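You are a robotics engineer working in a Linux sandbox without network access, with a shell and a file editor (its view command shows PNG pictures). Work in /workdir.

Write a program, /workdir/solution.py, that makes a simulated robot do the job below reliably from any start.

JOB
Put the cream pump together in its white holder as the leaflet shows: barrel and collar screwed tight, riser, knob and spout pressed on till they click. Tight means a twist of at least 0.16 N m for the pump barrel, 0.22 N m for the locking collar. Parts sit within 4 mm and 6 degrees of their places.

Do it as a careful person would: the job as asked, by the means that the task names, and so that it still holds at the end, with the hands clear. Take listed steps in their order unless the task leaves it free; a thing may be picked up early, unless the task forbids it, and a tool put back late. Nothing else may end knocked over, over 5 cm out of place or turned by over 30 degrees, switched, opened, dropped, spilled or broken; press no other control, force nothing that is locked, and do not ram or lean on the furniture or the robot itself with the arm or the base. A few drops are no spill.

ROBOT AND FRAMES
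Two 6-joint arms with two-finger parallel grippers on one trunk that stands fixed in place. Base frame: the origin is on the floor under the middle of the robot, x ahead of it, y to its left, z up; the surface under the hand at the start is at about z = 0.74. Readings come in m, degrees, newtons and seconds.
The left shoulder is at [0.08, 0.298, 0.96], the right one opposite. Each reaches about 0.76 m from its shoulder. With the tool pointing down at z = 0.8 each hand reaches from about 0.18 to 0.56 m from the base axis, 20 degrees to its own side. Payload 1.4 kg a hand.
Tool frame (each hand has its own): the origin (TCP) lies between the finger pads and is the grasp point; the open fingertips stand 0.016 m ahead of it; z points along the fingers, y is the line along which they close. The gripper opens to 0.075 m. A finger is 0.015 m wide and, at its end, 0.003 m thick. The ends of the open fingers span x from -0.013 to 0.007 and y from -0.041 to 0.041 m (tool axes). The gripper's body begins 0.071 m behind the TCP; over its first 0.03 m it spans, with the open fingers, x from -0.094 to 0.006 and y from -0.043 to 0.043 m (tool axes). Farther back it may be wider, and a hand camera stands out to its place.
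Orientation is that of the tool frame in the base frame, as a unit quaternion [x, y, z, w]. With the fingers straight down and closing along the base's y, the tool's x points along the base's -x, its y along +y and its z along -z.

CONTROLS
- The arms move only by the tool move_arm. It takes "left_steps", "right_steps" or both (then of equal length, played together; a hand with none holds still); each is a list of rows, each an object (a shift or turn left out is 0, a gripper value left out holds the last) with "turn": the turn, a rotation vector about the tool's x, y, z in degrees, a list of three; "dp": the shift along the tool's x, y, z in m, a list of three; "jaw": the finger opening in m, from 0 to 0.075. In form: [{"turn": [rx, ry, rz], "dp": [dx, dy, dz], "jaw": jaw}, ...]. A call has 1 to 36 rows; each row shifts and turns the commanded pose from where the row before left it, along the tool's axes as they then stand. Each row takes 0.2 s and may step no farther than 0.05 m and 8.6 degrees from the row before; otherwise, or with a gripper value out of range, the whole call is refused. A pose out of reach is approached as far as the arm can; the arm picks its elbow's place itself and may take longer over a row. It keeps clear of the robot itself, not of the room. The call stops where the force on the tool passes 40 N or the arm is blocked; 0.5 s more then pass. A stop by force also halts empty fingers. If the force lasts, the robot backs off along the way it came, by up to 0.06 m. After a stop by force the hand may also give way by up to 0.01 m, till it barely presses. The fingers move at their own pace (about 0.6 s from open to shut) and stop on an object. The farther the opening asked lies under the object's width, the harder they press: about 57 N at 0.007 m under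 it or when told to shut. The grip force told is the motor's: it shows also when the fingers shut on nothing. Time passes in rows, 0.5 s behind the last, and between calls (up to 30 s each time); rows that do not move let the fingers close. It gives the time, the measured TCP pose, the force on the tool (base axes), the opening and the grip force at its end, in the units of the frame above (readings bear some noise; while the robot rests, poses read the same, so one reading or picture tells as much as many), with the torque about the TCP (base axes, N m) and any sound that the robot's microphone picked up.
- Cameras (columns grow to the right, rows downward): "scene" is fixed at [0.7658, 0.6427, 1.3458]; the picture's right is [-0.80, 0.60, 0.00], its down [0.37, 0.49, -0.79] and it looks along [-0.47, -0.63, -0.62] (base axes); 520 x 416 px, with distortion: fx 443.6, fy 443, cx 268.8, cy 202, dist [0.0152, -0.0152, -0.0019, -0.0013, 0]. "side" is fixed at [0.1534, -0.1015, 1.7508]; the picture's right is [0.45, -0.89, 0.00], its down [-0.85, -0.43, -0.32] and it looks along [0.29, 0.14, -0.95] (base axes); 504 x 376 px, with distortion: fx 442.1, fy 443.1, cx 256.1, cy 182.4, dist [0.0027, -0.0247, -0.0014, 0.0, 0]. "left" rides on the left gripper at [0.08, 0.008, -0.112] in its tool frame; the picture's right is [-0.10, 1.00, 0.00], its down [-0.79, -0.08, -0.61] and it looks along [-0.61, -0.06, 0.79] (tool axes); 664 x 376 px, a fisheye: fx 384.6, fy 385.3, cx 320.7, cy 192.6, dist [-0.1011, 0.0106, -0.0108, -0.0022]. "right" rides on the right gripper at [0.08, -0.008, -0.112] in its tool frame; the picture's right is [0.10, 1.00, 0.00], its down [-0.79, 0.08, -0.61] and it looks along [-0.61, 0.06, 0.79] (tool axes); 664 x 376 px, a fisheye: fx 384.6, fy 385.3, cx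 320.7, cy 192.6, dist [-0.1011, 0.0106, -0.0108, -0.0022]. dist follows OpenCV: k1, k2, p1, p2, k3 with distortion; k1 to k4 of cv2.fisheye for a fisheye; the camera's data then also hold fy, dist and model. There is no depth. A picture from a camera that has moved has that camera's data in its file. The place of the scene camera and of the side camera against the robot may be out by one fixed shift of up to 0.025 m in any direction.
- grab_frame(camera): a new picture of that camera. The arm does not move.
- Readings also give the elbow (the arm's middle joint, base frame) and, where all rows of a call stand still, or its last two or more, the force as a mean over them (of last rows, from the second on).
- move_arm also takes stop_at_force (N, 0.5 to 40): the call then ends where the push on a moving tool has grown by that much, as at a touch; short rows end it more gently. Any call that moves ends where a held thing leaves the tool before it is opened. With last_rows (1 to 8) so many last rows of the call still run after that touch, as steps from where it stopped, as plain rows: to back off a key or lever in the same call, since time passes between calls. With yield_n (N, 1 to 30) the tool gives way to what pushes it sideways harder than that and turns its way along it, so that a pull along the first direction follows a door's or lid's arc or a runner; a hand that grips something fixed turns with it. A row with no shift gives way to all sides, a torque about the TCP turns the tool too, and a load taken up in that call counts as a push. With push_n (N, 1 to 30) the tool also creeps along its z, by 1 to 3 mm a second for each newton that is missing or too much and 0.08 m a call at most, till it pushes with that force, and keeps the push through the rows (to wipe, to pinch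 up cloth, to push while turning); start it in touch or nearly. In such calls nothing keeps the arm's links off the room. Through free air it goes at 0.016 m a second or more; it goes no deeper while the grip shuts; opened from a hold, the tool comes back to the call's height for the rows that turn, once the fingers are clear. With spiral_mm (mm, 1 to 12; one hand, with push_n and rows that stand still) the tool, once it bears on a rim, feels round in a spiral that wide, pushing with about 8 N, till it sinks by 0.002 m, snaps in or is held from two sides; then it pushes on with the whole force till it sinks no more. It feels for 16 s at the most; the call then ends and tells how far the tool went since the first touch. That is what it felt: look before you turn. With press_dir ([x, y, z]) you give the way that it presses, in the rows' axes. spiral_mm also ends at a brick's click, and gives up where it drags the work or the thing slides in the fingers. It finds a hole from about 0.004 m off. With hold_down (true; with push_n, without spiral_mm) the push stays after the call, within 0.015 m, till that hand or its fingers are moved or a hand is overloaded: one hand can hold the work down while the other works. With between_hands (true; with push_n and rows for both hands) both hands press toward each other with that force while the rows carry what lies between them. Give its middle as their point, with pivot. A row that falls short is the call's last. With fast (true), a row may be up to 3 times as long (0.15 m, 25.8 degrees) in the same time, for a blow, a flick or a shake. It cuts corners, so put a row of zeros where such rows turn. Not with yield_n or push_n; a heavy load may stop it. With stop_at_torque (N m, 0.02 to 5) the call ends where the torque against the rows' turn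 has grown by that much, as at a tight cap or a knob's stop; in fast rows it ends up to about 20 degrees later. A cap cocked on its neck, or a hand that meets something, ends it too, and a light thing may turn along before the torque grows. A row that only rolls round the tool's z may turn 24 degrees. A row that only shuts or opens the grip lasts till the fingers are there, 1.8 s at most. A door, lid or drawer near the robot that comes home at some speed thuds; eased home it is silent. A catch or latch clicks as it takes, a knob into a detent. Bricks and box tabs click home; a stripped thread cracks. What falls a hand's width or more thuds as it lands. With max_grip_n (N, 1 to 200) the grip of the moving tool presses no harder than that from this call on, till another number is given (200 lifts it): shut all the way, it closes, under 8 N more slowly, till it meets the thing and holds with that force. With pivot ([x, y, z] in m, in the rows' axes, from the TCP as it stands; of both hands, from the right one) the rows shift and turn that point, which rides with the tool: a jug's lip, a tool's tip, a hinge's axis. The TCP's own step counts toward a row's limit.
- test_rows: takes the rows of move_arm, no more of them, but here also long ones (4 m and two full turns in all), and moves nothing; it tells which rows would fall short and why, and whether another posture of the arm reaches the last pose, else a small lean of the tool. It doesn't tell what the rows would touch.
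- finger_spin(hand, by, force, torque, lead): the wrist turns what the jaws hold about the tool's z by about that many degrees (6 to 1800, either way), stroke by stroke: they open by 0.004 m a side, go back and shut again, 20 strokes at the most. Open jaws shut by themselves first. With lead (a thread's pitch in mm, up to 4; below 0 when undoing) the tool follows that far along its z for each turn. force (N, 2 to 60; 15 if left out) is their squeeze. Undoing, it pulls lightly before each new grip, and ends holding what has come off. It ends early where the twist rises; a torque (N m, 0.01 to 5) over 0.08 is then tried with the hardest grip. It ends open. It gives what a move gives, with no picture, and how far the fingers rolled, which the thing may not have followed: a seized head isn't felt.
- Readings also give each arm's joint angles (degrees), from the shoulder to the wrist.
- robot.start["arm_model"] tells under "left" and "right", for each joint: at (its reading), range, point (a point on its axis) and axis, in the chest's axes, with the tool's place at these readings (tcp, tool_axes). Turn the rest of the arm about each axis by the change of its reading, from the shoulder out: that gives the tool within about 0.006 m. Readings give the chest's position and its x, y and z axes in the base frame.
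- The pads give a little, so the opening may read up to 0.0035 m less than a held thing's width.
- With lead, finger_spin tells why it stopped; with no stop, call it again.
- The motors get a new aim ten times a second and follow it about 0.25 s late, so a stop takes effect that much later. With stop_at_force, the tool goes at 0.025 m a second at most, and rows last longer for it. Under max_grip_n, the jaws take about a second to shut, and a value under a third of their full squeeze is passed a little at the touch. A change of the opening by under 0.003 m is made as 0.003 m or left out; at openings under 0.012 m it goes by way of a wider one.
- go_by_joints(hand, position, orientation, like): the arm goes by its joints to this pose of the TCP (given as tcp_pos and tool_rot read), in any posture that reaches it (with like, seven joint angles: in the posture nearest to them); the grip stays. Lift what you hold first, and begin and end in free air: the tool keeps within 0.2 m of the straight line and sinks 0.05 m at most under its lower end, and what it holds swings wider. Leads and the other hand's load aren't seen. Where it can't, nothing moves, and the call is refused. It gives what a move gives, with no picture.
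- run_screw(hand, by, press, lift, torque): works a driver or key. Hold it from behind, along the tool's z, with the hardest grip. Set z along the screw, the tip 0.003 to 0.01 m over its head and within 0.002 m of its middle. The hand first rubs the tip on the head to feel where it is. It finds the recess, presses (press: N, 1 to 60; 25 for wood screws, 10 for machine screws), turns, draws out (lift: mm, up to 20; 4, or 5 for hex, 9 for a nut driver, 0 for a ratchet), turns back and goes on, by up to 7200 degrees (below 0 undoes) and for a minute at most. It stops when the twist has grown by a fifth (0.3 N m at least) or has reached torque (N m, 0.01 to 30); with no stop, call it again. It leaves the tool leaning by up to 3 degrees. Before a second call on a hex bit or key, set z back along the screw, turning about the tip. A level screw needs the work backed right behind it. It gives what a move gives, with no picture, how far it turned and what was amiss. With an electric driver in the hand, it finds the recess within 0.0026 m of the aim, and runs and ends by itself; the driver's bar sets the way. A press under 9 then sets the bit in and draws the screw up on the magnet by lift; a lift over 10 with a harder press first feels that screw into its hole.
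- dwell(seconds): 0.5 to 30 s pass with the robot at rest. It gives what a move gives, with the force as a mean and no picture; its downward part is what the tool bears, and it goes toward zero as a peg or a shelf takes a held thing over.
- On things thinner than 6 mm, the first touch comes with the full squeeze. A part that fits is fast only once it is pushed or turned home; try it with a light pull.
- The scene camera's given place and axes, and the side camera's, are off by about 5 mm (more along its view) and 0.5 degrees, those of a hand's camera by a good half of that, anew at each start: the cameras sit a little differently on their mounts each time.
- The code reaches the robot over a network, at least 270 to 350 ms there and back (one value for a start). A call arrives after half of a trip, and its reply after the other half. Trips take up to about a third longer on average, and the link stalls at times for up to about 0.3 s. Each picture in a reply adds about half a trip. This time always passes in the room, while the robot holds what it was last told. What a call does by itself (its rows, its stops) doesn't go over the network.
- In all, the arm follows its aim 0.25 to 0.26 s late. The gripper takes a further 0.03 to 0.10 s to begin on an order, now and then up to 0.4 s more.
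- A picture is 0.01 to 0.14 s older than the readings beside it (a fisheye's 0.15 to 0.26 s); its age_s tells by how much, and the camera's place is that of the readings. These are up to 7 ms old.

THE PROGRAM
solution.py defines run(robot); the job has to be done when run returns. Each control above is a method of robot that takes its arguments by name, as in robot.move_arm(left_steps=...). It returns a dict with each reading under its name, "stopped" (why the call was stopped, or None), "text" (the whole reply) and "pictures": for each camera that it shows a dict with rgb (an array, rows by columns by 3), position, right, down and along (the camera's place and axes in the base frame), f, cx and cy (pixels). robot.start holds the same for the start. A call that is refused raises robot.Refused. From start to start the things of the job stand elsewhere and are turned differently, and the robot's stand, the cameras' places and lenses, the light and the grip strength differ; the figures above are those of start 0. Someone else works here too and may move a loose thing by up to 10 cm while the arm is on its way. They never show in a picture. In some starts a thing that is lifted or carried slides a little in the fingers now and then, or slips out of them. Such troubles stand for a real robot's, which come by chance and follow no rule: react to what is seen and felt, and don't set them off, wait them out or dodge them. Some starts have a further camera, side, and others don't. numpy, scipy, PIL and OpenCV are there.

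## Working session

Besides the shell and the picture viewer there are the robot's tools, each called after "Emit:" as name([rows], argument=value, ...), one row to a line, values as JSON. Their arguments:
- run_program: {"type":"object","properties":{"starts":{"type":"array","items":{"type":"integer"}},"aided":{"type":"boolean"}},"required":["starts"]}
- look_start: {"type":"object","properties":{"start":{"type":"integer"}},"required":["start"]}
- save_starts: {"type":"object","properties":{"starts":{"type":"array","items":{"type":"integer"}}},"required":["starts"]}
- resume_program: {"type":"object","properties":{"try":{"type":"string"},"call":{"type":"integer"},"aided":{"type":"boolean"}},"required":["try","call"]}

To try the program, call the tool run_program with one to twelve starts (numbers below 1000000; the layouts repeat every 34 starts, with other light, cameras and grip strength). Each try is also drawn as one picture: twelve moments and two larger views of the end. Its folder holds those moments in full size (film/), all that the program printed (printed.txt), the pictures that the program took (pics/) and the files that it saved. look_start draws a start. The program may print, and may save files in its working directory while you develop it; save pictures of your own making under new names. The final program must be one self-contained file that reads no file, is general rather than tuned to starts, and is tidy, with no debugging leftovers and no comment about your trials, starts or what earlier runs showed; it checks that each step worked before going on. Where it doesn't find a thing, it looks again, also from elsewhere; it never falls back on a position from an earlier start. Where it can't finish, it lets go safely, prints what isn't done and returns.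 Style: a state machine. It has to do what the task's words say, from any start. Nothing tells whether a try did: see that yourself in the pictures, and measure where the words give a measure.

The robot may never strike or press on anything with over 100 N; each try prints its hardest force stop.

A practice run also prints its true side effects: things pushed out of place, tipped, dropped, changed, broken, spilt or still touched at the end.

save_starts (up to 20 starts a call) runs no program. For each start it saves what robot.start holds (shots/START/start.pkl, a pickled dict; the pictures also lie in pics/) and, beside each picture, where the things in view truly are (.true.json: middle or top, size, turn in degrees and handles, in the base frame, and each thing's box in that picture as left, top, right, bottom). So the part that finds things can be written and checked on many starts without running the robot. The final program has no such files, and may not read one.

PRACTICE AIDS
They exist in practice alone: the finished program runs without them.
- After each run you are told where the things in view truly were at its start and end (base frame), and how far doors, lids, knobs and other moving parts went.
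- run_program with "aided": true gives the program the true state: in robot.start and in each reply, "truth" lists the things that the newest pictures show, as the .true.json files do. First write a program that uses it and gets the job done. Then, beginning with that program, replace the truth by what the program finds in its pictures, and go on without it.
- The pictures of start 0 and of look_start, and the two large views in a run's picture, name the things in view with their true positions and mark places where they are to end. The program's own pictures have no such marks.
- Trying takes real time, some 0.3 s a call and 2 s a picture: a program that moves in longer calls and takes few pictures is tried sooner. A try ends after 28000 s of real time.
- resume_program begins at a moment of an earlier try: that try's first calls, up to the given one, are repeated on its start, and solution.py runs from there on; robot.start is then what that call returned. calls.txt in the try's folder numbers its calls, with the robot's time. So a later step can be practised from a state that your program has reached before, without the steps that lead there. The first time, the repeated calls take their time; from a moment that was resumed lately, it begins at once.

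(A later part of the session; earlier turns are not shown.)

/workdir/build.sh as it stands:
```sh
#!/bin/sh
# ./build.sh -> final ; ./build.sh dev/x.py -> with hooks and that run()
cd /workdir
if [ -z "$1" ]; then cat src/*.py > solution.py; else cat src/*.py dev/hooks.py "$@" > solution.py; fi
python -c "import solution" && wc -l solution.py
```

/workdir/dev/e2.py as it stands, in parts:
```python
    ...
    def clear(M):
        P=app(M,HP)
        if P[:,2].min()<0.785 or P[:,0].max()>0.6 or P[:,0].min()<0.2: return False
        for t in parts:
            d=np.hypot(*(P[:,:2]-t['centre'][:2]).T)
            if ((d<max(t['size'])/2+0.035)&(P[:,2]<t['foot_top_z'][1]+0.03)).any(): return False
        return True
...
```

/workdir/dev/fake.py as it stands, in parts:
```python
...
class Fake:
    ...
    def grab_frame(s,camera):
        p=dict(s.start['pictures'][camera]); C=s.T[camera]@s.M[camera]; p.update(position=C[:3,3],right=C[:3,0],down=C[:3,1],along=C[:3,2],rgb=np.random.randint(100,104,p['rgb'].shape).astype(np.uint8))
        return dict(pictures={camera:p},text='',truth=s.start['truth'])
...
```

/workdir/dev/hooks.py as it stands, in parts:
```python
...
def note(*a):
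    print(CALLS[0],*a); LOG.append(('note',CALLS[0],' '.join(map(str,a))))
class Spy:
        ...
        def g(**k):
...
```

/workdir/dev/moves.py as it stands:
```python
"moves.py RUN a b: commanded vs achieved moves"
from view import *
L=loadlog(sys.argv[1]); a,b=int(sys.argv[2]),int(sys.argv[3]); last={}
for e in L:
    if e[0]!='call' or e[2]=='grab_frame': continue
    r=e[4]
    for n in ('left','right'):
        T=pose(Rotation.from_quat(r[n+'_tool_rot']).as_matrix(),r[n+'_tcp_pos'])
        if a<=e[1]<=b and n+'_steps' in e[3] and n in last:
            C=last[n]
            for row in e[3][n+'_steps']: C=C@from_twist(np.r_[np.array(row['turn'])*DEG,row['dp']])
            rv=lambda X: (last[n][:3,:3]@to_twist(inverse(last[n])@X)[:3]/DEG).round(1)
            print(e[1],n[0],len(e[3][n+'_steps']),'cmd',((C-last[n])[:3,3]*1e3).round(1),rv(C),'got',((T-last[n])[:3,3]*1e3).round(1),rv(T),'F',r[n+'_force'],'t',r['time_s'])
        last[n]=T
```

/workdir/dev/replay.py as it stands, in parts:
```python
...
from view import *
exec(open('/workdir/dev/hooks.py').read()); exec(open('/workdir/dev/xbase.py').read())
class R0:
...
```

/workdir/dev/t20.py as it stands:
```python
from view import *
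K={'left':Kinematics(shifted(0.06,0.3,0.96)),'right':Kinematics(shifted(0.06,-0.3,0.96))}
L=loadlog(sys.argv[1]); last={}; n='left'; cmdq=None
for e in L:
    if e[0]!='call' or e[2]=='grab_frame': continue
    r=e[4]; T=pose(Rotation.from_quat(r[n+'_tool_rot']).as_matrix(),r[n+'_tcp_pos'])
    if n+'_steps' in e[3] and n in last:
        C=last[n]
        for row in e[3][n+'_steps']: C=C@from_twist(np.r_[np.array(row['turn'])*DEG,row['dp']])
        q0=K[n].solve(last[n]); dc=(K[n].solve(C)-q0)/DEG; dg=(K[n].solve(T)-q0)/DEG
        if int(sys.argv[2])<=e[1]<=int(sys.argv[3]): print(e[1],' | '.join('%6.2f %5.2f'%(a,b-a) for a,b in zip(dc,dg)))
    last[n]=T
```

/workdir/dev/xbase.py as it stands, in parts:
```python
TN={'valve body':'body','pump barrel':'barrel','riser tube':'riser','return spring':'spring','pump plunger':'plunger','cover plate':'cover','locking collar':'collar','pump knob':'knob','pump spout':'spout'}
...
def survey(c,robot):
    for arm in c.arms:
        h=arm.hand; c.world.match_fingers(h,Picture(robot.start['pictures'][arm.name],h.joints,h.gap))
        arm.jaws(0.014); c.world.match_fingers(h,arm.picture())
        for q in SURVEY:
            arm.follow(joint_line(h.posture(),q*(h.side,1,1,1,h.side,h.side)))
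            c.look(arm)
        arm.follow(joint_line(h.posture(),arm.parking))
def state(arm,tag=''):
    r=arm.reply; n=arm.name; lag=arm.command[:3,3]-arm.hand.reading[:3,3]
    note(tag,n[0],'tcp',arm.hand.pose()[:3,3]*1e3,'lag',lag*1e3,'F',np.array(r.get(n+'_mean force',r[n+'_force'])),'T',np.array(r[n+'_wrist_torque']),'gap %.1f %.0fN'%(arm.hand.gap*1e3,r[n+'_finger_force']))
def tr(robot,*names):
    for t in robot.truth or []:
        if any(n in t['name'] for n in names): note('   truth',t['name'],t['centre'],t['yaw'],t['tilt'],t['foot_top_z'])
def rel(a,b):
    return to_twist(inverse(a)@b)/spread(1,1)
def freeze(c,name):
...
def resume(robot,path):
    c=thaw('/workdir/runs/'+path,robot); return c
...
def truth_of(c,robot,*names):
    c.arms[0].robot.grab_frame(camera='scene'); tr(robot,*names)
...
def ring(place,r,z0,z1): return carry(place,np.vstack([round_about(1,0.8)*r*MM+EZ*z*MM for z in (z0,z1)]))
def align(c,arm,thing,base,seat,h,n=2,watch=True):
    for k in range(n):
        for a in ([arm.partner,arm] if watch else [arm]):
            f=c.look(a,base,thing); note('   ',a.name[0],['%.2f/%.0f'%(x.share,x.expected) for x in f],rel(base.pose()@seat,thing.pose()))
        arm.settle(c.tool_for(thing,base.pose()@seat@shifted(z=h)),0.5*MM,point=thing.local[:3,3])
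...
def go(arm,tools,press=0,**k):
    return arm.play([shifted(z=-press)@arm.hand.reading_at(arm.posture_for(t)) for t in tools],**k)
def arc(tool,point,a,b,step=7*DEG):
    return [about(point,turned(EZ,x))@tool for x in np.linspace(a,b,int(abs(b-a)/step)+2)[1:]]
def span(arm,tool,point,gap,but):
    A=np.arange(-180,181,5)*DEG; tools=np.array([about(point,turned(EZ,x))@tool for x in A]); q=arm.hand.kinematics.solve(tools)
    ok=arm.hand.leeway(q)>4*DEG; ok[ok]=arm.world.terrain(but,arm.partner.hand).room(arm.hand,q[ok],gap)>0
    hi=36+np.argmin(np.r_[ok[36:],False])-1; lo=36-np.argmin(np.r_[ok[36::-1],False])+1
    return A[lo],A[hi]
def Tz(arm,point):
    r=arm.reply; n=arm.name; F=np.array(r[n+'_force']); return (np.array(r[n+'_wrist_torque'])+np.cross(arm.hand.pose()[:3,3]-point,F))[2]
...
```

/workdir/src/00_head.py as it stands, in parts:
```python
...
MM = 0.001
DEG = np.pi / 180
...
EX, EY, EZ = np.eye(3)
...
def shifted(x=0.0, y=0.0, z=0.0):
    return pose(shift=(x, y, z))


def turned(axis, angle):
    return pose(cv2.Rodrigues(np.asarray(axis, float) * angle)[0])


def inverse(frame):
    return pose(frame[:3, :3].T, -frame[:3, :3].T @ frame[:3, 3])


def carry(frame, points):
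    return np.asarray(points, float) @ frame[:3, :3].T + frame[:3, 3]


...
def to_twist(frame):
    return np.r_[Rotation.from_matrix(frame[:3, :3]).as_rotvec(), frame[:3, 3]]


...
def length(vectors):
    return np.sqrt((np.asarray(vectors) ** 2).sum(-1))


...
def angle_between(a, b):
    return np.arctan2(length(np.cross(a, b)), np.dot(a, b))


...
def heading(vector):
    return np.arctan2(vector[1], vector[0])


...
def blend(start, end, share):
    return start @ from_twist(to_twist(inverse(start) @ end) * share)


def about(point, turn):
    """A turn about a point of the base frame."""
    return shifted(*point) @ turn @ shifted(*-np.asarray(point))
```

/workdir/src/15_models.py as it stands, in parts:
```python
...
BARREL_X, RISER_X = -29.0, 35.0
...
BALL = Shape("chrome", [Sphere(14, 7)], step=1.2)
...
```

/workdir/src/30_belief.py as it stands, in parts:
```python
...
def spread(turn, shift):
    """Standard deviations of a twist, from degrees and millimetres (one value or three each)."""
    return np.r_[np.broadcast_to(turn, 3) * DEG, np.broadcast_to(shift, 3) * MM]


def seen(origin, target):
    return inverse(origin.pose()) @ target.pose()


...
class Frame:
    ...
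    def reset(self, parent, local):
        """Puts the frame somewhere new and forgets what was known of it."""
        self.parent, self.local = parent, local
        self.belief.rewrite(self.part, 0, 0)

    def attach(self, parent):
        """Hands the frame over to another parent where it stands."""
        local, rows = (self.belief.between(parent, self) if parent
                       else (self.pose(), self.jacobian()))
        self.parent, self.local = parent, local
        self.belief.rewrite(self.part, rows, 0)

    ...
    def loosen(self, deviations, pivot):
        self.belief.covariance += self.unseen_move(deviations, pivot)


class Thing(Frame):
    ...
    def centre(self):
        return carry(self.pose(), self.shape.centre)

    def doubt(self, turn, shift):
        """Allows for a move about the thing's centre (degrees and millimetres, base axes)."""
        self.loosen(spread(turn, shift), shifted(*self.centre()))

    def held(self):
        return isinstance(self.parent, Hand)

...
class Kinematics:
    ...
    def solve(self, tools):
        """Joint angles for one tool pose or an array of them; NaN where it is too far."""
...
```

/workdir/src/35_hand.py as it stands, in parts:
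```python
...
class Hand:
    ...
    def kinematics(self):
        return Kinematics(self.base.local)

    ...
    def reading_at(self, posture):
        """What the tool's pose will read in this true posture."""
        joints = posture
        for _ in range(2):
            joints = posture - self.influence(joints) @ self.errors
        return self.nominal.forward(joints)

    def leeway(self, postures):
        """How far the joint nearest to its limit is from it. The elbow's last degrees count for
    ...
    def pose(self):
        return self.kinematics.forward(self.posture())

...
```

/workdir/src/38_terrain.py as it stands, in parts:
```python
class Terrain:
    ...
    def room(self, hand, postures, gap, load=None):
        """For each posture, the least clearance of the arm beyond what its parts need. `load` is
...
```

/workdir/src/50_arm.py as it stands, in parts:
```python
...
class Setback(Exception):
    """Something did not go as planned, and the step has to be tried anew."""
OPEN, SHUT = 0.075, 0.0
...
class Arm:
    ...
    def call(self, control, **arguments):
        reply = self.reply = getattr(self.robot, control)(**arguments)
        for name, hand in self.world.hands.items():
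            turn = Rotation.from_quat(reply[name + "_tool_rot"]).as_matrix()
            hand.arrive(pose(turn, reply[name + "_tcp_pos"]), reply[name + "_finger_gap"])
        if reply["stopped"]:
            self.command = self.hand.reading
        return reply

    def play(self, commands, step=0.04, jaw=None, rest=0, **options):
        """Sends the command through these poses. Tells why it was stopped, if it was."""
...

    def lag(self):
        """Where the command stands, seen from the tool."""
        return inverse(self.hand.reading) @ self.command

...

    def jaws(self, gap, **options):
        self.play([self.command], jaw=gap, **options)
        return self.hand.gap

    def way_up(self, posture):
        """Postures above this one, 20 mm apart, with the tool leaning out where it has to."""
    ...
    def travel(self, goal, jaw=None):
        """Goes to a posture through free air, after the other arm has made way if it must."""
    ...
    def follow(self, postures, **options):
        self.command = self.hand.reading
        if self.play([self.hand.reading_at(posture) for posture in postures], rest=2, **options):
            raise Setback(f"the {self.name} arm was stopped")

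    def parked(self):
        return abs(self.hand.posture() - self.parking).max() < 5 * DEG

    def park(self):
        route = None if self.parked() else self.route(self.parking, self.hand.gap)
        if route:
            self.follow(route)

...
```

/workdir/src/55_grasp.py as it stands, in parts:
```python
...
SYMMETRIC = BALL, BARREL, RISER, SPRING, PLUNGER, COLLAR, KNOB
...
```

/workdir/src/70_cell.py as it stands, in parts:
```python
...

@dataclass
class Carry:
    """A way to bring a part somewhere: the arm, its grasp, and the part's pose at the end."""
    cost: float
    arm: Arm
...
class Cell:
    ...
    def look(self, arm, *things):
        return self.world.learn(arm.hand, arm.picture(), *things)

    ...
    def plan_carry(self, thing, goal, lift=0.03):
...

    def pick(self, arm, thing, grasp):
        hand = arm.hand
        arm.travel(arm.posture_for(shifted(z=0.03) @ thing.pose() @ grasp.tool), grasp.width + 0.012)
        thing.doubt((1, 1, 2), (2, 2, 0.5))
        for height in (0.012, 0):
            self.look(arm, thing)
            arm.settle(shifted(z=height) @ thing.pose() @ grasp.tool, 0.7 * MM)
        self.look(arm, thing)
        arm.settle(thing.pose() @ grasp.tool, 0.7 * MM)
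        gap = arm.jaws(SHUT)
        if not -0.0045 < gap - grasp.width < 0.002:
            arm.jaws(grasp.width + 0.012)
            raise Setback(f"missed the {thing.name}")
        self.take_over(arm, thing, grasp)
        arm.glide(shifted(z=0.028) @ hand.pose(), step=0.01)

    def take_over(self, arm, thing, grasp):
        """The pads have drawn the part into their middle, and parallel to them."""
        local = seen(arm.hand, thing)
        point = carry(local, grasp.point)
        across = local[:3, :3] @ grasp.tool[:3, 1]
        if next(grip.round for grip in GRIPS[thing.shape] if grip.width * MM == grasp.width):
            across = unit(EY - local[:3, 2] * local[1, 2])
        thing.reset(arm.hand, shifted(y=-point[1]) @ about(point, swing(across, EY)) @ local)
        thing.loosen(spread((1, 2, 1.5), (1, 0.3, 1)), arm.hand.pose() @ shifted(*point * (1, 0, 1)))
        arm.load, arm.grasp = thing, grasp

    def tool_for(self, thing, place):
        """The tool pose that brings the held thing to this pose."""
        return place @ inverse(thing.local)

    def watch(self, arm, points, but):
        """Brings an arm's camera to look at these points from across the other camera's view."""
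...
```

```bash
cd /workdir && cat > dev/x4.py <<'E'
def experiment(robot):
    c=resume(robot,'018_start0/snap_a.pkl'); T=c.things; arm=c.arms[0]; body=T['body']; H=T['holder']; b=T['barrel']
    seat=shifted(BARREL_X*MM,0,0.0202); P=(body.pose()@seat)[:3,3]
    arm.jaws(0.05); b.reset(body,seat@shifted(z=0.001)); b.doubt(1,1); c.look(arm,body,b); note(rel(H.pose(),body.pose()),rel(body.pose()@seat,b.pose()))
    P=b.centre(); g=arm.grasp.tool
    tool=shifted(*b.pose()[:3,3])@turned(EZ,heading(arm.hand.pose()[:3,1])-heading(g[:3,1]))@g
    lo,hi=span(arm,tool,P,0.05,[b]); note(lo/DEG,hi/DEG)
    arm.command=arm.hand.reading; go(arm,arc(tool,P,0,hi)); tool=about(P,turned(EZ,hi))@tool
    arm.command=arm.hand.reading; go(arm,[tool]); state(arm); arm.jaws(SHUT); b.attach(arm.hand); freeze(c,'b'); out=[]
    for a in np.arange(0,lo-hi,-6*DEG):
        go(arm,arc(tool,P,a,a-6*DEG),0.005); lag=rel(arm.hand.reading,arm.command)[:3]@arm.hand.reading[2,:3]
        robot.grab_frame(camera='scene'); y=[(t['yaw']) for t in robot.truth if t['name'] in('pump barrel','valve body')]
        note('%.0f z%.1f T%.2f %.2f l%.1f F%.0f'%(a/DEG-6,arm.hand.pose()[2,3]*1e3,Tz(arm,P),arm.reply['left_wrist_torque'][2],lag,arm.reply[arm.name+'_force'][2]),y)
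E
./build.sh dev/xbase.py dev/x4.py
```

```text
1511 solution.py
```

Emit:
resume_program(try="018_start0", call=66, aided=true)

```text
start 0: the program ran to its end; ended at 180 s after 65 calls; force stops 0; side effects: none; picture: runs/019_start0/film.png
truly, at the start (base frame, m): valve body middle [0.329, 0.316, 0.767], turned -8.0 degrees; valve ball middle [0.53, 0.302, 0.755], turned 159.0 degrees; valve ball middle [0.406, 0.387, 0.747], turned 130.0 degrees; return spring middle [0.296, 0.065, 0.767], turned -22.0 degrees; pump plunger middle [0.62, 0.127, 0.777], turned 12.0 degrees; cover plate middle [0.347, -0.291, 0.754], turned 133.0 degrees; pump barrel middle [0.465, 0.327, 0.798], turned -75.0 degrees; riser tube middle [0.452, -0.24, 0.808], turned -81.0 degrees; locking collar middle [0.6, 0.008, 0.75], turned -3.0 degrees; pump knob middle [0.596, -0.149, 0.752], turned 122.0 degrees; pump spout middle [0.465, -0.313, 0.779], turned -81.0 degrees; drying board middle [0.448, 0.245, 0.752], turned -90.0 degrees; drying board middle [0.403, -0.248, 0.76], turned -81.0 degrees; red plug middle [0.384, 0.558, 0.747], turned -90.0 degrees; green plug middle [0.3, 0.558, 0.747], turned -90.0 degrees; yellow price ticket middle [0.45, -0.729, 0.77], turned -90.0 degrees
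truly, at the end (base frame, m): valve body middle [0.488, 0.001, 0.768], turned -90.0 degrees; valve ball middle [0.53, 0.302, 0.755], turned 159.0 degrees; valve ball middle [0.406, 0.387, 0.747], turned 130.0 degrees; return spring middle [0.296, 0.065, 0.767], turned -22.0 degrees; pump plunger middle [0.62, 0.127, 0.777], turned 12.0 degrees; cover plate middle [0.347, -0.291, 0.754], turned 133.0 degrees; pump barrel middle [0.465, 0.327, 0.798], turned -75.0 degrees; riser tube middle [0.452, -0.24, 0.808], turned -81.0 degrees; locking collar middle [0.6, 0.008, 0.75], turned -3.0 degrees; pump knob middle [0.596, -0.149, 0.752], turned 122.0 degrees; pump spout middle [0.465, -0.313, 0.779], turned -81.0 degrees; drying board middle [0.403, -0.248, 0.76], turned -81.0 degrees; drying board middle [0.448, 0.245, 0.752], turned -90.0 degrees; leaflet middle [0.77, 0.115, 0.873], turned -86.0 degrees
2 [-0.18  0.1  -0.02  0.27 -0.25  0.97] [ 0.  0.  0.  0. -0.  1.]
2 -95.0 85.0
4  l tcp [486.36  28.04 843.99] lag [0.59 0.44 0.43] F [-7.5  5.7 -0.7] T [-0.03 -0.04  0.04] gap 49.7 0N
5 SNAP b
7 -6 z836.4 T0.05 0.06 l-0.7 F-1 [-90.0, -75.0]
9 -12 z835.7 T0.05 0.04 l-0.5 F-0 [-90.0, -75.0]
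11 -18 z835.8 T0.08 0.07 l-0.4 F-0 [-90.0, -75.0]
13 -24 z836.3 T0.01 0.02 l-0.5 F-0 [-90.0, -75.0]
15 -30 z834.6 T0.09 0.08 l-0.4 F-1 [-90.0, -75.0]
17 -36 z834.7 T0.08 0.09 l-0.3 F-1 [-90.0, -75.0]
19 -42 z835.9 T0.06 0.07 l-0.4 F-1 [-90.0, -75.0]
21 -48 z835.5 T0.14 0.12 l-0.4 F-1 [-90.0, -75.0]
23 -54 z835.8 T-0.01 -0.01 l-0.6 F-2 [-90.0, -75.0]
25 -60 z837.5 T0.08 0.09 l-0.7 F-1 [-90.0, -75.0]
27 -66 z836.1 T0.05 0.04 l-0.6 F0 [-90.0, -75.0]
29 -72 z835.4 T0.08 0.07 l-0.5 F-1 [-90.0, -75.0]
31 -78 z835.7 T0.09 0.09 l-0.3 F0 [-90.0, -75.0]
33 -84 z838.1 T0.01 0.01 l-0.6 F-0 [-90.0, -75.0]
35 -90 z838.0 T0.05 0.05 l-0.5 F0 [-90.0, -75.0]
37 -96 z836.9 T0.06 0.06 l-0.4 F-1 [-90.0, -75.0]
39 -102 z838.8 T0.07 0.06 l-0.8 F-0 [-90.0, -75.0]
41 -108 z837.9 T0.03 0.02 l-0.5 F-0 [-90.0, -75.0]
43 -114 z838.3 T0.09 0.08 l-0.4 F-0 [-90.0, -75.0]
45 -120 z838.4 T0.12 0.11 l-0.5 F0 [-90.0, -75.0]
47 -126 z838.1 T0.11 0.09 l-0.6 F0 [-90.0, -75.0]
49 -132 z838.7 T0.08 0.08 l-0.6 F1 [-90.0, -75.0]
51 -138 z838.5 T0.14 0.12 l-0.4 F-0 [-90.0, -75.0]
53 -144 z838.2 T0.09 0.06 l-0.4 F0 [-90.0, -75.0]
55 -150 z838.7 T0.08 0.05 l-0.7 F0 [-90.0, -75.0]
57 -156 z837.9 T0.07 0.04 l-0.3 F-0 [-90.0, -75.0]
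59 -162 z838.0 T0.10 0.06 l-0.3 F-0 [-90.0, -75.0]
61 -168 z838.8 T0.10 0.07 l-0.6 F-1 [-90.0, -75.0]
63 -174 z838.3 T0.05 0.03 l-0.4 F-1 [-90.0, -75.0]
65 -180 z839.4 T0.10 0.07 l-0.4 F-1 [-90.0, -75.0]
```

```bash
cd /workdir && tail -2 runs/018_start0/calls.txt | cut -c1-150
```

```text
231 389.7 s move_arm
232 390.0 s grab_frame
```

Emit:
resume_program(try="018_start0", call=232, aided=true)

```text
start 0: the program ran to its end; ended at 392 s after 2 calls; force stops 0; side effects: none; picture: runs/020_start0/film.png
truly, at the start (base frame, m): valve body middle [0.329, 0.316, 0.767], turned -8.0 degrees; valve ball middle [0.53, 0.302, 0.755], turned 159.0 degrees; valve ball middle [0.406, 0.387, 0.747], turned 130.0 degrees; return spring middle [0.296, 0.065, 0.767], turned -22.0 degrees; pump plunger middle [0.62, 0.127, 0.777], turned 12.0 degrees; cover plate middle [0.347, -0.291, 0.754], turned 133.0 degrees; pump barrel middle [0.465, 0.327, 0.798], turned -75.0 degrees; riser tube middle [0.452, -0.24, 0.808], turned -81.0 degrees; locking collar middle [0.6, 0.008, 0.75], turned -3.0 degrees; pump knob middle [0.596, -0.149, 0.752], turned 122.0 degrees; pump spout middle [0.465, -0.313, 0.779], turned -81.0 degrees; drying board middle [0.448, 0.245, 0.752], turned -90.0 degrees; drying board middle [0.403, -0.248, 0.76], turned -81.0 degrees; red plug middle [0.384, 0.558, 0.747], turned -90.0 degrees; green plug middle [0.3, 0.558, 0.747], turned -90.0 degrees; yellow price ticket middle [0.45, -0.729, 0.77], turned -90.0 degrees
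truly, at the end (base frame, m): valve body middle [0.488, 0.001, 0.768], turned -90.0 degrees; valve ball middle [0.489, -0.034, 0.763], turned 129.0 degrees; return spring middle [0.296, 0.065, 0.767], turned -22.0 degrees; pump plunger middle [0.62, 0.127, 0.777], turned 12.0 degrees; cover plate middle [0.347, -0.291, 0.754], turned 133.0 degrees; pump barrel middle [0.488, 0.03, 0.819], turned -69.0 degrees; riser tube middle [0.452, -0.24, 0.808], turned -81.0 degrees; locking collar middle [0.6, 0.008, 0.75], turned -3.0 degrees; pump knob middle [0.596, -0.149, 0.752], turned 122.0 degrees; pump spout middle [0.465, -0.313, 0.779], turned -81.0 degrees; drying board middle [0.448, 0.245, 0.752], turned -90.0 degrees; leaflet middle [0.77, 0.115, 0.873], turned -86.0 degrees; drying board middle [0.403, -0.248, 0.76], turned -81.0 degrees
2 [-0.15  0.08 -0.03  0.34 -0.29  0.96] [ 0.89  0.19 -0.    0.18  0.66  0.67]
2 5.0 -5.0
2 Traceback (most recent call last):
  File "solution.py", line 1431, in run
    try: experiment(robot)
         ~~~~~~~~~~^^^^^^^
  File "solution.py", line 1506, in experiment
    arm.command=arm.hand.reading; go(arm,arc(tool,P,0,hi)); tool=about(P,turned(EZ,hi))@tool
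                                  ~~^^^^^^^^^^^^^^^^^^^^^^
  File "solution.py", line 1476, in go
    return arm.play([shifted(z=-press)@arm.hand.reading_at(arm.posture_for(t)) for t in tools],**k)
                                                           ~~~~~~~~~~~~~~~^^^
  File "solution.py", line 1048, in posture_for
    raise Setback(f"out of the {self.name} arm's reach")
<run_path>.Setback: out of the left arm's reach
```

```bash
cd /workdir && python - <<'E'
p='dev/x4.py'; s=open(p).read()
s=s.replace("    lo,hi=span(arm,tool,P,0.05","    tool=about(P,turned(EZ,40*DEG))@tool; lo,hi=span(arm,tool,P,0.05")
s=s.replace("go(arm,arc(tool,P,0,hi)); tool=","go(arm,arc(tool,P,-30*DEG,hi)); tool=")
s=s.replace("for a in np.arange(0,lo-hi,-6*DEG):","for a in np.arange(0,lo-hi+6*DEG,-6*DEG):")
open(p,'w').write(s)
E
./build.sh dev/xbase.py dev/x4.py
```

```text
1511 solution.py
```

Emit:
resume_program(try="018_start0", call=232, aided=true)

```text
start 0: the program ran to its end; ended at 457 s after 73 calls; force stops 0; side effects: pump ball1 on the floor; picture: runs/021_start0/film.png
truly, at the start (base frame, m): valve body middle [0.329, 0.316, 0.767], turned -8.0 degrees; valve ball middle [0.53, 0.302, 0.755], turned 159.0 degrees; valve ball middle [0.406, 0.387, 0.747], turned 130.0 degrees; return spring middle [0.296, 0.065, 0.767], turned -22.0 degrees; pump plunger middle [0.62, 0.127, 0.777], turned 12.0 degrees; cover plate middle [0.347, -0.291, 0.754], turned 133.0 degrees; pump barrel middle [0.465, 0.327, 0.798], turned -75.0 degrees; riser tube middle [0.452, -0.24, 0.808], turned -81.0 degrees; locking collar middle [0.6, 0.008, 0.75], turned -3.0 degrees; pump knob middle [0.596, -0.149, 0.752], turned 122.0 degrees; pump spout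 middle [0.465, -0.313, 0.779], turned -81.0 degrees; drying board middle [0.448, 0.245, 0.752], turned -90.0 degrees; drying board middle [0.403, -0.248, 0.76], turned -81.0 degrees; red plug middle [0.384, 0.558, 0.747], turned -90.0 degrees; green plug middle [0.3, 0.558, 0.747], turned -90.0 degrees; yellow price ticket middle [0.45, -0.729, 0.77], turned -90.0 degrees
truly, at the end (base frame, m): valve body middle [0.387, 0.001, 0.766], turned -98.0 degrees; valve ball middle [0.151, 0.061, 0.053], turned 117.0 degrees; return spring middle [0.3, 0.074, 0.767], turned -7.0 degrees; pump plunger middle [0.62, 0.127, 0.777], turned 12.0 degrees; cover plate middle [0.347, -0.291, 0.754], turned 133.0 degrees; pump barrel middle [0.342, 0.038, 0.763], turned -93.0 degrees; riser tube middle [0.452, -0.24, 0.808], turned -81.0 degrees; locking collar middle [0.6, 0.008, 0.75], turned -3.0 degrees; pump knob middle [0.596, -0.149, 0.752], turned 122.0 degrees; pump spout middle [0.465, -0.313, 0.779], turned -81.0 degrees; drying board middle [0.448, 0.245, 0.752], turned -90.0 degrees; leaflet middle [0.77, 0.115, 0.873], turned -86.0 degrees; drying board middle [0.403, -0.248, 0.76], turned -81.0 degrees
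2 [-0.15  0.08 -0.03  0.33 -0.29  0.96] [0.92 0.21 0.   0.12 0.75 0.66]
2 -35.0 175.0
4  l tcp [487.04  26.25 841.2 ] lag [0.22 0.91 2.84] F [-0.7  1.1 -1.7] T [-0.01 -0.02 -0.04] gap 49.9 0N
5 SNAP b
7 -6 z840.8 T0.11 0.08 l-1.2 F6 [-90.0, -70.0]
9 -12 z840.2 T0.16 0.11 l-1.1 F4 [-90.0, -76.0]
11 -18 z839.9 T0.15 0.08 l-0.7 F4 [-90.0, -83.0]
13 -24 z839.1 T0.05 0.10 l-0.9 F1 [-90.0, -89.0]
15 -30 z839.5 T0.15 0.09 l-0.8 F4 [-90.0, -95.0]
17 -36 z839.1 T0.12 0.08 l-0.8 F4 [-90.0, -101.0]
19 -42 z839.5 T0.18 0.13 l-0.8 F4 [-90.0, -107.0]
21 -48 z839.2 T0.14 0.11 l-1.2 F5 [-90.0, -112.0]
23 -54 z839.0 T0.13 0.10 l-1.2 F6 [-91.0, -118.0]
25 -60 z838.8 T0.19 0.21 l-1.4 F2 [-91.0, -124.0]
27 -66 z838.6 T0.25 0.27 l-1.6 F1 [-91.0, -130.0]
29 -72 z839.0 T0.34 0.32 l-2.0 F4 [-91.0, -135.0]
31 -78 z839.1 T0.39 0.36 l-2.6 F4 [-91.0, -141.0]
33 -84 z839.1 T0.39 0.37 l-2.5 F3 [-91.0, -146.0]
35 -90 z839.2 T1.03 0.99 l-5.6 F4 [-91.0, -147.0]
37 -96 z838.8 T1.32 1.29 l-7.5 F5 [-91.0, -147.0]
39 -102 z838.8 T1.26 1.23 l-7.2 F4 [-91.0, -147.0]
41 -108 z838.8 T0.53 0.52 l-4.2 F5 [-91.0, -147.0]
43 -114 z838.9 T0.36 0.35 l-2.6 F2 [-91.0, -147.0]
45 -120 z839.1 T0.99 0.98 l-5.7 F3 [-91.0, -147.0]
47 -126 z838.6 T1.22 1.20 l-7.4 F2 [-91.0, -147.0]
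49 -132 z838.9 T1.00 0.96 l-6.3 F2 [-91.0, -147.0]
51 -138 z838.8 T0.22 0.21 l-3.5 F3 [-91.0, -147.0]
53 -144 z838.8 T0.82 0.74 l-5.0 F2 [-91.0, -147.0]
55 -150 z838.7 T0.82 0.73 l-5.4 F2 [-91.0, -147.0]
57 -156 z839.4 T0.77 0.78 l-5.9 F4 [-91.0, -147.0]
59 -162 z840.1 T0.07 0.20 l-2.9 F7 [-90.0, -147.0]
61 -168 z840.4 T0.31 0.44 l-4.0 F8 [-91.0, -147.0]
63 -174 z840.4 T0.72 0.56 l-5.1 F4 [-91.0, -147.0]
64   > move_arm stopped in row 1 (left hand): the held thing left the tool; the commanded pose is now the measured one stopped in row 1 (left hand): the held thing left the tool; the commanded pose is now the measured one
65 -180 z847.6 T0.03 0.00 l0.0 F2 [-90.0, -145.0]
67 -186 z846.8 T0.15 0.04 l-1.2 F12 [-89.0, -145.0]
69 -192 z844.9 T0.07 -0.02 l-0.8 F8 [-87.0, -145.0]
71 -198 z839.1 T0.05 0.06 l-0.0 F1 [-87.0, -102.0]
73 -204 z838.1 T0.01 0.05 l0.1 F-1 [-98.0, -93.0]
```

```bash
cd /workdir
python - <<'E'
p='/workdir/src/50_arm.py'; s=open(p).read()
a=s.index('    def lag(self):'); b=s.index('    def jaws(self')
s=s[:a]+'''    def strain(self):
        """How far the tool is held off its command, in base axes. The arm acts like a spring."""
        return self.hand.reading[:3, 3] - self.command[:3, 3]

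    def trim(self, share=0.6):
        """In free air, takes what the tool is off its command for an error of the joints."""
        self.command = blend(self.command, self.hand.reading, share)

    def posture_for(self, tool):
        posture = self.hand.kinematics.solve(tool)
        if self.hand.leeway(posture) < 0:
            raise Setback(f"out of the {self.name} arm's reach")
        return posture

    def glide(self, *tools, **options):
        """Moves through these true poses in straight lines."""
        return self.play([self.hand.reading_at(self.posture_for(tool)) for tool in tools], **options)

    def push(self, *shifts, **options):
        """Shifts the command from where it stands to each of these offsets in turn."""
        return self.play([shifted(*shift) @ self.command for shift in shifts], **options)

    def settle(self, tool, within=0.6 * MM, point=(0, 0, 0), tries=5):
        """Glides through free air till this point of the tool is there; height matters less."""
        for _ in range(tries):
            miss = (carry(tool, point) - carry(self.hand.pose(), point)) * (1, 1, 0.4)
            turn = to_twist(inverse(self.hand.pose()) @ tool)[:3]
            if length(miss) < within and length(turn) < 0.7 * DEG:
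                break
            if self.glide(tool, step=0.015) or length(self.strain()) > 8 * MM:
                raise Setback(f"the {self.name} hand met something")
            self.trim()

'''+s[b:]
s=s.replace('''        self.command = self.hand.reading
        if self.play([self.hand.reading_at(posture) for posture in postures], rest=2, **options):
            raise Setback(f"the {self.name} arm was stopped")
''','''        if self.play([self.hand.reading_at(posture) for posture in postures], rest=2, **options):
            raise Setback(f"the {self.name} arm was stopped")
        self.trim(0.8)
''')
s=s.replace('''    def parked(self):''','''    def above(self, tool, gap, need):
        """The lowest posture over this pose at which the empty hand has that much room."""
        way = self.way_up(self.posture_for(tool))
        roomy = self.world.terrain().room(self.hand, way, gap) > need
        return way[roomy.argmax() if roomy.any() else -1]

    def parked(self):''')
open(p,'w').write(s)
E
cat > src/65_steps.py <<'E'
@dataclass(frozen=True)
class Step:
    """One step of the leaflet. Heights are in millimetres above the part's seat."""
    part: str
    base: str           # the thing that it goes on or in
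    seat: tuple         # in the axes of the base
    clear: float        # from this height up it is clear of the rest
    low: float          # the hand lowers it to this height
    means: str          # what takes it from there to its seat: "weight", "screw" or "press"


STEPS = (
    Step("body", "holder", (0, 0, 1), 9, 0, "weight"),
    Step("first ball", "body", (BARREL_X, 0, 14), 16.4, 16, "weight"),
    Step("second ball", "body", (RISER_X, 0, 8), 33.5, 33, "weight"),
    Step("barrel", "body", (BARREL_X, 0, 20.2), 10.2, 9, "screw"),
    Step("riser", "body", (RISER_X, 0, 22), 19.5, 4, "press"),
    Step("spring", "barrel", (0, 0, 12), 89, 54, "weight"),
    Step("plunger", "barrel", (0, 0, 67), 34, 0, "weight"),
    Step("cover", "body", (0, 0, 95), 68, 0, "weight"),
    Step("collar", "barrel", (0, 0, 87.6), 56, 9, "screw"),
    Step("knob", "plunger", (0, 0, 64.8), 10.2, 4, "press"),
    Step("spout", "riser", (0, 0, 108.6), 12.6, 4, "press"),
)


E
cat > src/72_join.py <<'E'
    def seat_of(self, step):
        """Where the part of a step belongs. A round part may stay turned as it is."""
        thing, seat = self.things[step.part], self.things[step.base].pose() @ shifted(*np.multiply(step.seat, MM))
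        if thing.held() and thing.shape in SYMMETRIC:
            turn = seat[:3, :3].T @ thing.pose()[:3, :3]
            seat = seat @ turned(EZ, np.arctan2(turn[1, 0] - turn[0, 1], turn[0, 0] + turn[1, 1]))
        return seat

    def height(self, step):
        return self.things[step.part].pose()[2, 3] - self.seat_of(step)[2, 3]

    def align(self, arm, step, height, eyes):
        """Holds the part this high over its seat, by what the cameras of these arms see."""
        thing, base = self.things[step.part], self.things[step.base]
        for _ in range(4):
            before = seen(base, thing)[:2, 3]
            for eye in eyes:
                self.look(eye, base, thing)
            changed = length(seen(base, thing)[:2, 3] - before)
            far = self.height(step) > height + 6 * MM
            arm.settle(self.tool_for(thing, self.seat_of(step) @ shifted(z=height)), point=thing.local[:3, 3])
            if changed < 0.7 * MM and not far:
                break

    def lower(self, arm, step):
        """Lowers the part, and feels for the opening wherever it is caught on a rim."""
        searches = 0
        while True:
            left = self.height(step) - step.low * MM
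            depth = min(6 * MM, max(left, 0) + 3 * MM)
            if arm.push(EZ * (arm.strain()[2] - depth), step=3 * MM):
                raise Setback(f"the {step.part} met something")
            if self.height(step) < (step.low + 3) * MM:
                if depth < 6 * MM or arm.strain()[2] > 3 * MM:
                    return
            elif arm.strain()[2] > 3.5 * MM:
                searches += 1
                if searches > 4 or not self.feel(arm, step):
                    raise Setback(f"the {step.part} does not go in")

    def feel(self, arm, step):
        """Slides the part over the rim in a spiral, pressing lightly, till it sinks."""
        thing = self.things[step.part]
        rim = self.height(step)
        offset = (self.seat_of(step) - thing.pose())[:3, 3] * (1, 1, 0)
        middle = shifted(*(arm.strain() + offset - 3.2 * MM * EZ)) @ arm.command
        for piece in np.array_split(SPIRAL, 8):
            if arm.play([shifted(*shift) @ middle for shift in piece]):
                return False
            if self.height(step) < rim - 1.8 * MM:
                arm.push(arm.strain() * (1, 1, 0))
                return True
        return False

    def twist_torque(self, arm, axis):
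        """The torque with which the tool turns clockwise about an upright through this point."""
        force, torque = (np.array(arm.reply[arm.name + reading]) for reading in ("_force", "_wrist_torque"))
        return (torque + np.cross(arm.hand.pose()[:3, 3] - axis, force))[2]

    def free_arc(self, arm, thing, tool, gap):
        """How far the tool can turn about the thing's upright, clockwise and back."""
        angles = np.arange(-150, 151, 5) * DEG
        postures = arm.hand.kinematics.solve(np.array([swung(tool, thing.centre(), angle) for angle in angles]))
        free = arm.hand.leeway(postures) > 3 * DEG
        terrain = self.world.terrain([thing], arm.partner.hand)
        free[free] = terrain.room(arm.hand, postures[free], gap) > 0
        return [sign * 5 * DEG * np.argmin(np.r_[free[30 + sign::sign], False]) for sign in (-1, 1)]

    def screw(self, arm, step):
        """Turns the part clockwise about its axis, stroke by stroke, till it is tight."""
        thing, hand = self.things[step.part], arm.hand
        gap, axis = min(arm.grasp.width + 0.01, OPEN), self.seat_of(step)[:3, 3]
        tool = self.tool_for(thing, self.seat_of(step) @ shifted(z=step.low * MM))
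        end, start = self.free_arc(arm, thing, tool, gap)
        if start - end < 40 * DEG:
            raise Setback(f"no room to turn the {step.part}")
        angle, turned_by = 0, 0

        def path(first, last, press):
            angles = np.linspace(first, last, 2 + int(abs(last - first) / (6 * DEG)))
            sunk = np.minimum((turned_by + np.maximum(first - angles, 0)) / (2 * np.pi) * PITCH, step.low * MM)
            return [shifted(z=-press - down) @ swung(tool, axis, angle) for angle, down in zip(angles, sunk)]

        while turned_by < 4.5 * 2 * np.pi:
            stopped = arm.glide(*path(angle, end, 5 * MM), stop_at_torque=0.35)
            reached = heading((hand.pose() @ inverse(tool))[:3, 0])
            turned_by, angle = turned_by + max(angle - reached, 0), reached
            self.note(f"turned {turned_by / DEG:.0f} h {self.height(step) / MM:.1f} T {self.twist_torque(arm, axis):.2f} strain {arm.strain() / MM}")
            if stopped:
                if arm.hand.gap < arm.grasp.width - 0.005:
                    raise Setback(f"lost the {step.part}")
                for beyond in np.arange(3, 31, 2.5) * DEG:
                    if angle - beyond < end - 5 * DEG:
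                        break
                    arm.glide(path(angle, angle - beyond, 4 * MM)[-1])
                    self.note(f"  finish {beyond / DEG:.0f} T {self.twist_torque(arm, axis):.2f}")
                    if self.twist_torque(arm, axis) > TIGHT:
                        return
                angle = heading((hand.pose() @ inverse(tool))[:3, 0])
            arm.glide(path(angle, angle, 0)[-1])
            arm.jaws(gap)
            thing.attach(self.things[step.base])
            arm.glide(*path(angle, start, 0))
            arm.trim()
            arm.settle(path(start, start, 0)[-1], 1 * MM, tries=2)
            arm.jaws(SHUT)
            thing.reset(hand, inverse(hand.pose()) @ thing.pose())
            angle = start
        raise Setback(f"the {step.part} does not get tight")

    def press(self, arm, step):
        """Pushes the part down harder and harder till it clicks."""
        for _ in range(25):
            arm.push(-3 * MM * EZ, step=1.5 * MM)
            self.note(f"  press h {self.height(step) / MM:.1f} strain {arm.strain() / MM} F {arm.reply[arm.name + '_force']}")
            if "click" in arm.reply["text"]:
                return
            if arm.reply["stopped"] or arm.strain()[2] > 23 * MM:
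                break
        raise Setback(f"the {step.part} does not click")

    def release(self, arm):
        """Eases off, opens the fingers and lifts the hand clear."""
        if length(arm.strain()) > 2 * MM:
            arm.play([arm.hand.reading], step=5 * MM)
        arm.jaws(arm.hand.gap + 0.011)
        arm.load = None
        arm.follow(arm.way_up(arm.hand.posture())[1:3])


E
python - <<'E'
p='/workdir/src/70_cell.py'; s=open(p).read()
s=s.replace('''

@dataclass
class Carry:''','''
PITCH = 3 * MM
TIGHT = 0.55    # N m as read, which includes up to 0.2 N m of the joints' friction
SPIRAL_ANGLES = np.sqrt(np.arange(48) * 4 * np.pi)
SPIRAL = np.c_[np.cos(SPIRAL_ANGLES), np.sin(SPIRAL_ANGLES), 0 * SPIRAL_ANGLES] * SPIRAL_ANGLES[:, None] * 0.19 * MM


def swung(tool, point, angle):
    return about(point, turned(EZ, angle)) @ tool


@dataclass
class Carry:''')
a=s.index('    def pick(self'); b=s.index('    def take_over')
s=s[:a]+'''    def pick(self, arm, thing, grasp):
        gap = min(grasp.width + 0.012, OPEN)
        arm.travel(arm.above(thing.pose() @ grasp.tool, gap, 12 * MM), gap)
        thing.doubt((1, 1, 2), (2, 2, 0.5))
        for height in (0.012, 0):
            self.look(arm, thing)
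            arm.settle(shifted(z=height) @ thing.pose() @ grasp.tool, 1.5 * MM, tries=2)
        self.look(arm, thing)
        arm.settle(thing.pose() @ grasp.tool, 1 * MM, tries=3)
        if not -0.0045 < arm.jaws(SHUT) - grasp.width < 0.002:
            arm.jaws(gap)
            raise Setback(f"missed the {thing.name}")
        self.take_over(arm, thing, grasp)
        arm.glide(shifted(z=0.028) @ arm.hand.pose(), step=0.01)
        arm.trim()

'''+s[b:]
s=s.rstrip('\n')+'\n\n'
open(p,'w').write(s)
p='/workdir/dev/xbase.py'; s=open(p).read()
s=s[:s.index('def align(c,arm')]+'''Cell.note=staticmethod(note)
_look=Cell.look
def look_logged(c,arm,*things):
    f=_look(c,arm,*things)
    if len(things)==2: note('   ',arm.name[0],['%.2f/%.0f'%(x.share,x.expected) for x in f],to_twist(seen(*things))[3:]/MM)
    return f
Cell.look=look_logged
_feel=Cell.feel
def feel_logged(c,arm,step):
    note('  feel at',rel(c.seat_of(step),c.things[step.part].pose()).round(1),'strain',(arm.strain()/MM).round(1)); r=_feel(c,arm,step); note('  ->',r,rel(c.seat_of(step),c.things[step.part].pose()).round(1)); return r
Cell.feel=feel_logged
STEP={s.part:s for s in STEPS}
TRUE={v:k for k,v in TN.items()}
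def hover(c,robot,name):
    step=STEP[name]; thing=c.things[name]; base=c.things[step.base]; h=(step.clear+4)*MM
    plan=c.plan_carry(thing,c.seat_of(step)@shifted(z=step.low*MM),h-step.low*MM+0.015); arm=plan.arm; t=plan.goal@plan.grasp.tool
    note(name,'cost %.1f'%plan.cost,arm.name,'tilt %.0f'%(angle_between(t[:3,2],-EZ)/DEG),plan.grasp.point*1e3,(arm.hand.kinematics.solve(t)/DEG).round())
    c.pick(arm,thing,plan.grasp); c.look(arm,thing)
    arm.travel(arm.posture_for(c.tool_for(thing,shifted(z=h-step.low*MM+0.015)@plan.goal))); thing.loosen(spread((0.3,2,0.3),(2,0.1,2)),arm.hand.pose())
    eyes=[arm]
    if thing.shape is not BALL:
        c.watch(arm.partner,ring(c.seat_of(step),20,step.clear-25,step.clear+25),[base,thing]); eyes=[arm.partner,arm]
    c.align(arm,step,h,eyes); tr(robot,TRUE.get(name,'ball')); return arm
def finish(c,robot,arm,name):
    step=STEP[name]; thing=c.things[name]; base=c.things[step.base]
    c.lower(arm,step); note('lowered',rel(c.seat_of(step),thing.pose()).round(1),(arm.strain()/MM).round(1))
    if step.means=='screw': arm.partner.park(); c.screw(arm,step)
    if step.means=='press': c.press(arm,step)
    c.release(arm); thing.reset(base,shifted(*np.multiply(step.seat,MM))); thing.doubt(.3,(.3,.3,1.5))
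    c.look(arm,base,thing); truth_of(c,robot,TRUE.get(name,'ball'),'body'); arm.partner.park()
'''
open(p,'w').write(s)
E
cat > dev/x4.py <<'E'
def experiment(robot):
    c=resume(robot,'016_start0/snap_barrel_hover.pkl'); T=c.things
    finish(c,robot,c.arms[0],'barrel'); freeze(c,'barrel')
    arm=hover(c,robot,'riser'); freeze(c,'riser_hover')
    finish(c,robot,arm,'riser'); freeze(c,'riser')
E
./build.sh dev/xbase.py dev/x4.py
```

```text
1671 solution.py
```

Emit:
resume_program(try="016_start0", call=166, aided=true)

```text
start 0: the program ran to its end; ended at 315 s after 18 calls; force stops 0; side effects: none; picture: runs/022_start0/film.png
truly, at the start (base frame, m): valve body middle [0.329, 0.316, 0.767], turned -8.0 degrees; valve ball middle [0.53, 0.302, 0.755], turned 159.0 degrees; valve ball middle [0.406, 0.387, 0.747], turned 130.0 degrees; return spring middle [0.296, 0.065, 0.767], turned -22.0 degrees; pump plunger middle [0.62, 0.127, 0.777], turned 12.0 degrees; cover plate middle [0.347, -0.291, 0.754], turned 133.0 degrees; pump barrel middle [0.465, 0.327, 0.798], turned -75.0 degrees; riser tube middle [0.452, -0.24, 0.808], turned -81.0 degrees; locking collar middle [0.6, 0.008, 0.75], turned -3.0 degrees; pump knob middle [0.596, -0.149, 0.752], turned 122.0 degrees; pump spout middle [0.465, -0.313, 0.779], turned -81.0 degrees; drying board middle [0.448, 0.245, 0.752], turned -90.0 degrees; drying board middle [0.403, -0.248, 0.76], turned -81.0 degrees; red plug middle [0.384, 0.558, 0.747], turned -90.0 degrees; green plug middle [0.3, 0.558, 0.747], turned -90.0 degrees; yellow price ticket middle [0.45, -0.729, 0.77], turned -90.0 degrees
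truly, at the end (base frame, m): valve body middle [0.488, 0.002, 0.768], turned -90.0 degrees; valve ball middle [0.489, -0.034, 0.763], turned 76.0 degrees; return spring middle [0.296, 0.065, 0.767], turned -22.0 degrees; pump plunger middle [0.62, 0.127, 0.777], turned 12.0 degrees; cover plate middle [0.347, -0.291, 0.754], turned 133.0 degrees; pump barrel middle [0.488, 0.031, 0.825], turned -98.0 degrees; riser tube middle [0.452, -0.24, 0.808], turned -81.0 degrees; locking collar middle [0.6, 0.008, 0.75], turned -3.0 degrees; pump knob middle [0.596, -0.149, 0.752], turned 122.0 degrees; pump spout middle [0.465, -0.313, 0.779], turned -81.0 degrees; drying board middle [0.448, 0.245, 0.752], turned -90.0 degrees; leaflet middle [0.77, 0.115, 0.873], turned -86.0 degrees; drying board middle [0.403, -0.248, 0.76], turned -81.0 degrees
1 lowered [-0.3 -0.2 -0.   0.2 -2.1  9. ] [-1.2  1.1  3.1]
3 turned 110 h 9.9 T 0.08 strain [ 3.25 -0.15  6.81]
12 turned 324 h 7.1 T 0.16 strain [6.28 3.02 4.44]
18 Traceback (most recent call last):
  File "solution.py", line 1610, in run
    try: experiment(robot)
         ~~~~~~~~~~^^^^^^^
  File "solution.py", line 1669, in experiment
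    finish(c,robot,c.arms[0],'barrel'); freeze(c,'barrel')
    ~~~~~~^^^^^^^^^^^^^^^^^^^^^^^^^^^^
  File "solution.py", line 1663, in finish
    if step.means=='screw': arm.partner.park(); c.screw(arm,step)
                                                ~~~~~~~^^^^^^^^^^
  File "solution.py", line 1502, in screw
    arm.settle(path(start, start, 0)[-1], 1 * MM, tries=2)
    ~~~~~~~~~~^^^^^^^^^^^^^^^^^^^^^^^^^^^^^^^^^^^^^^^^^^^^
  File "solution.py", line 1071, in settle
    raise Setback(f"the {self.name} hand met something")
<run_path>.Setback: the left hand met something
```

```bash
cd /workdir/dev && python moves.py 022 1 18; python t20.py 022 2 18
```

```text
Traceback (most recent call last):
  File "/workdir/dev/moves.py", line 2, in <module>
    from view import *
  File "/workdir/dev/view.py", line 2, in <module>
    from lib import *
  File "/workdir/dev/lib.py", line 4, in <module>
    for _f in sorted(glob.glob('/workdir/src/*.py')): exec(compile(open(_f).read(),_f,'exec'))
                                                           ~~~~~~~^^^^^^^^^^^^^^^^^^^^^^^^^^^
  File "/workdir/src/72_join.py", line 1
    def seat_of(self, step):
IndentationError: unexpected indent
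Traceback (most recent call last):
  File "/workdir/dev/t20.py", line 1, in <module>
    from view import *
  File "/workdir/dev/view.py", line 2, in <module>
    from lib import *
  File "/workdir/dev/lib.py", line 4, in <module>
    for _f in sorted(glob.glob('/workdir/src/*.py')): exec(compile(open(_f).read(),_f,'exec'))
                                                           ~~~~~~~^^^^^^^^^^^^^^^^^^^^^^^^^^^
  File "/workdir/src/72_join.py", line 1
    def seat_of(self, step):
IndentationError: unexpected indent
```

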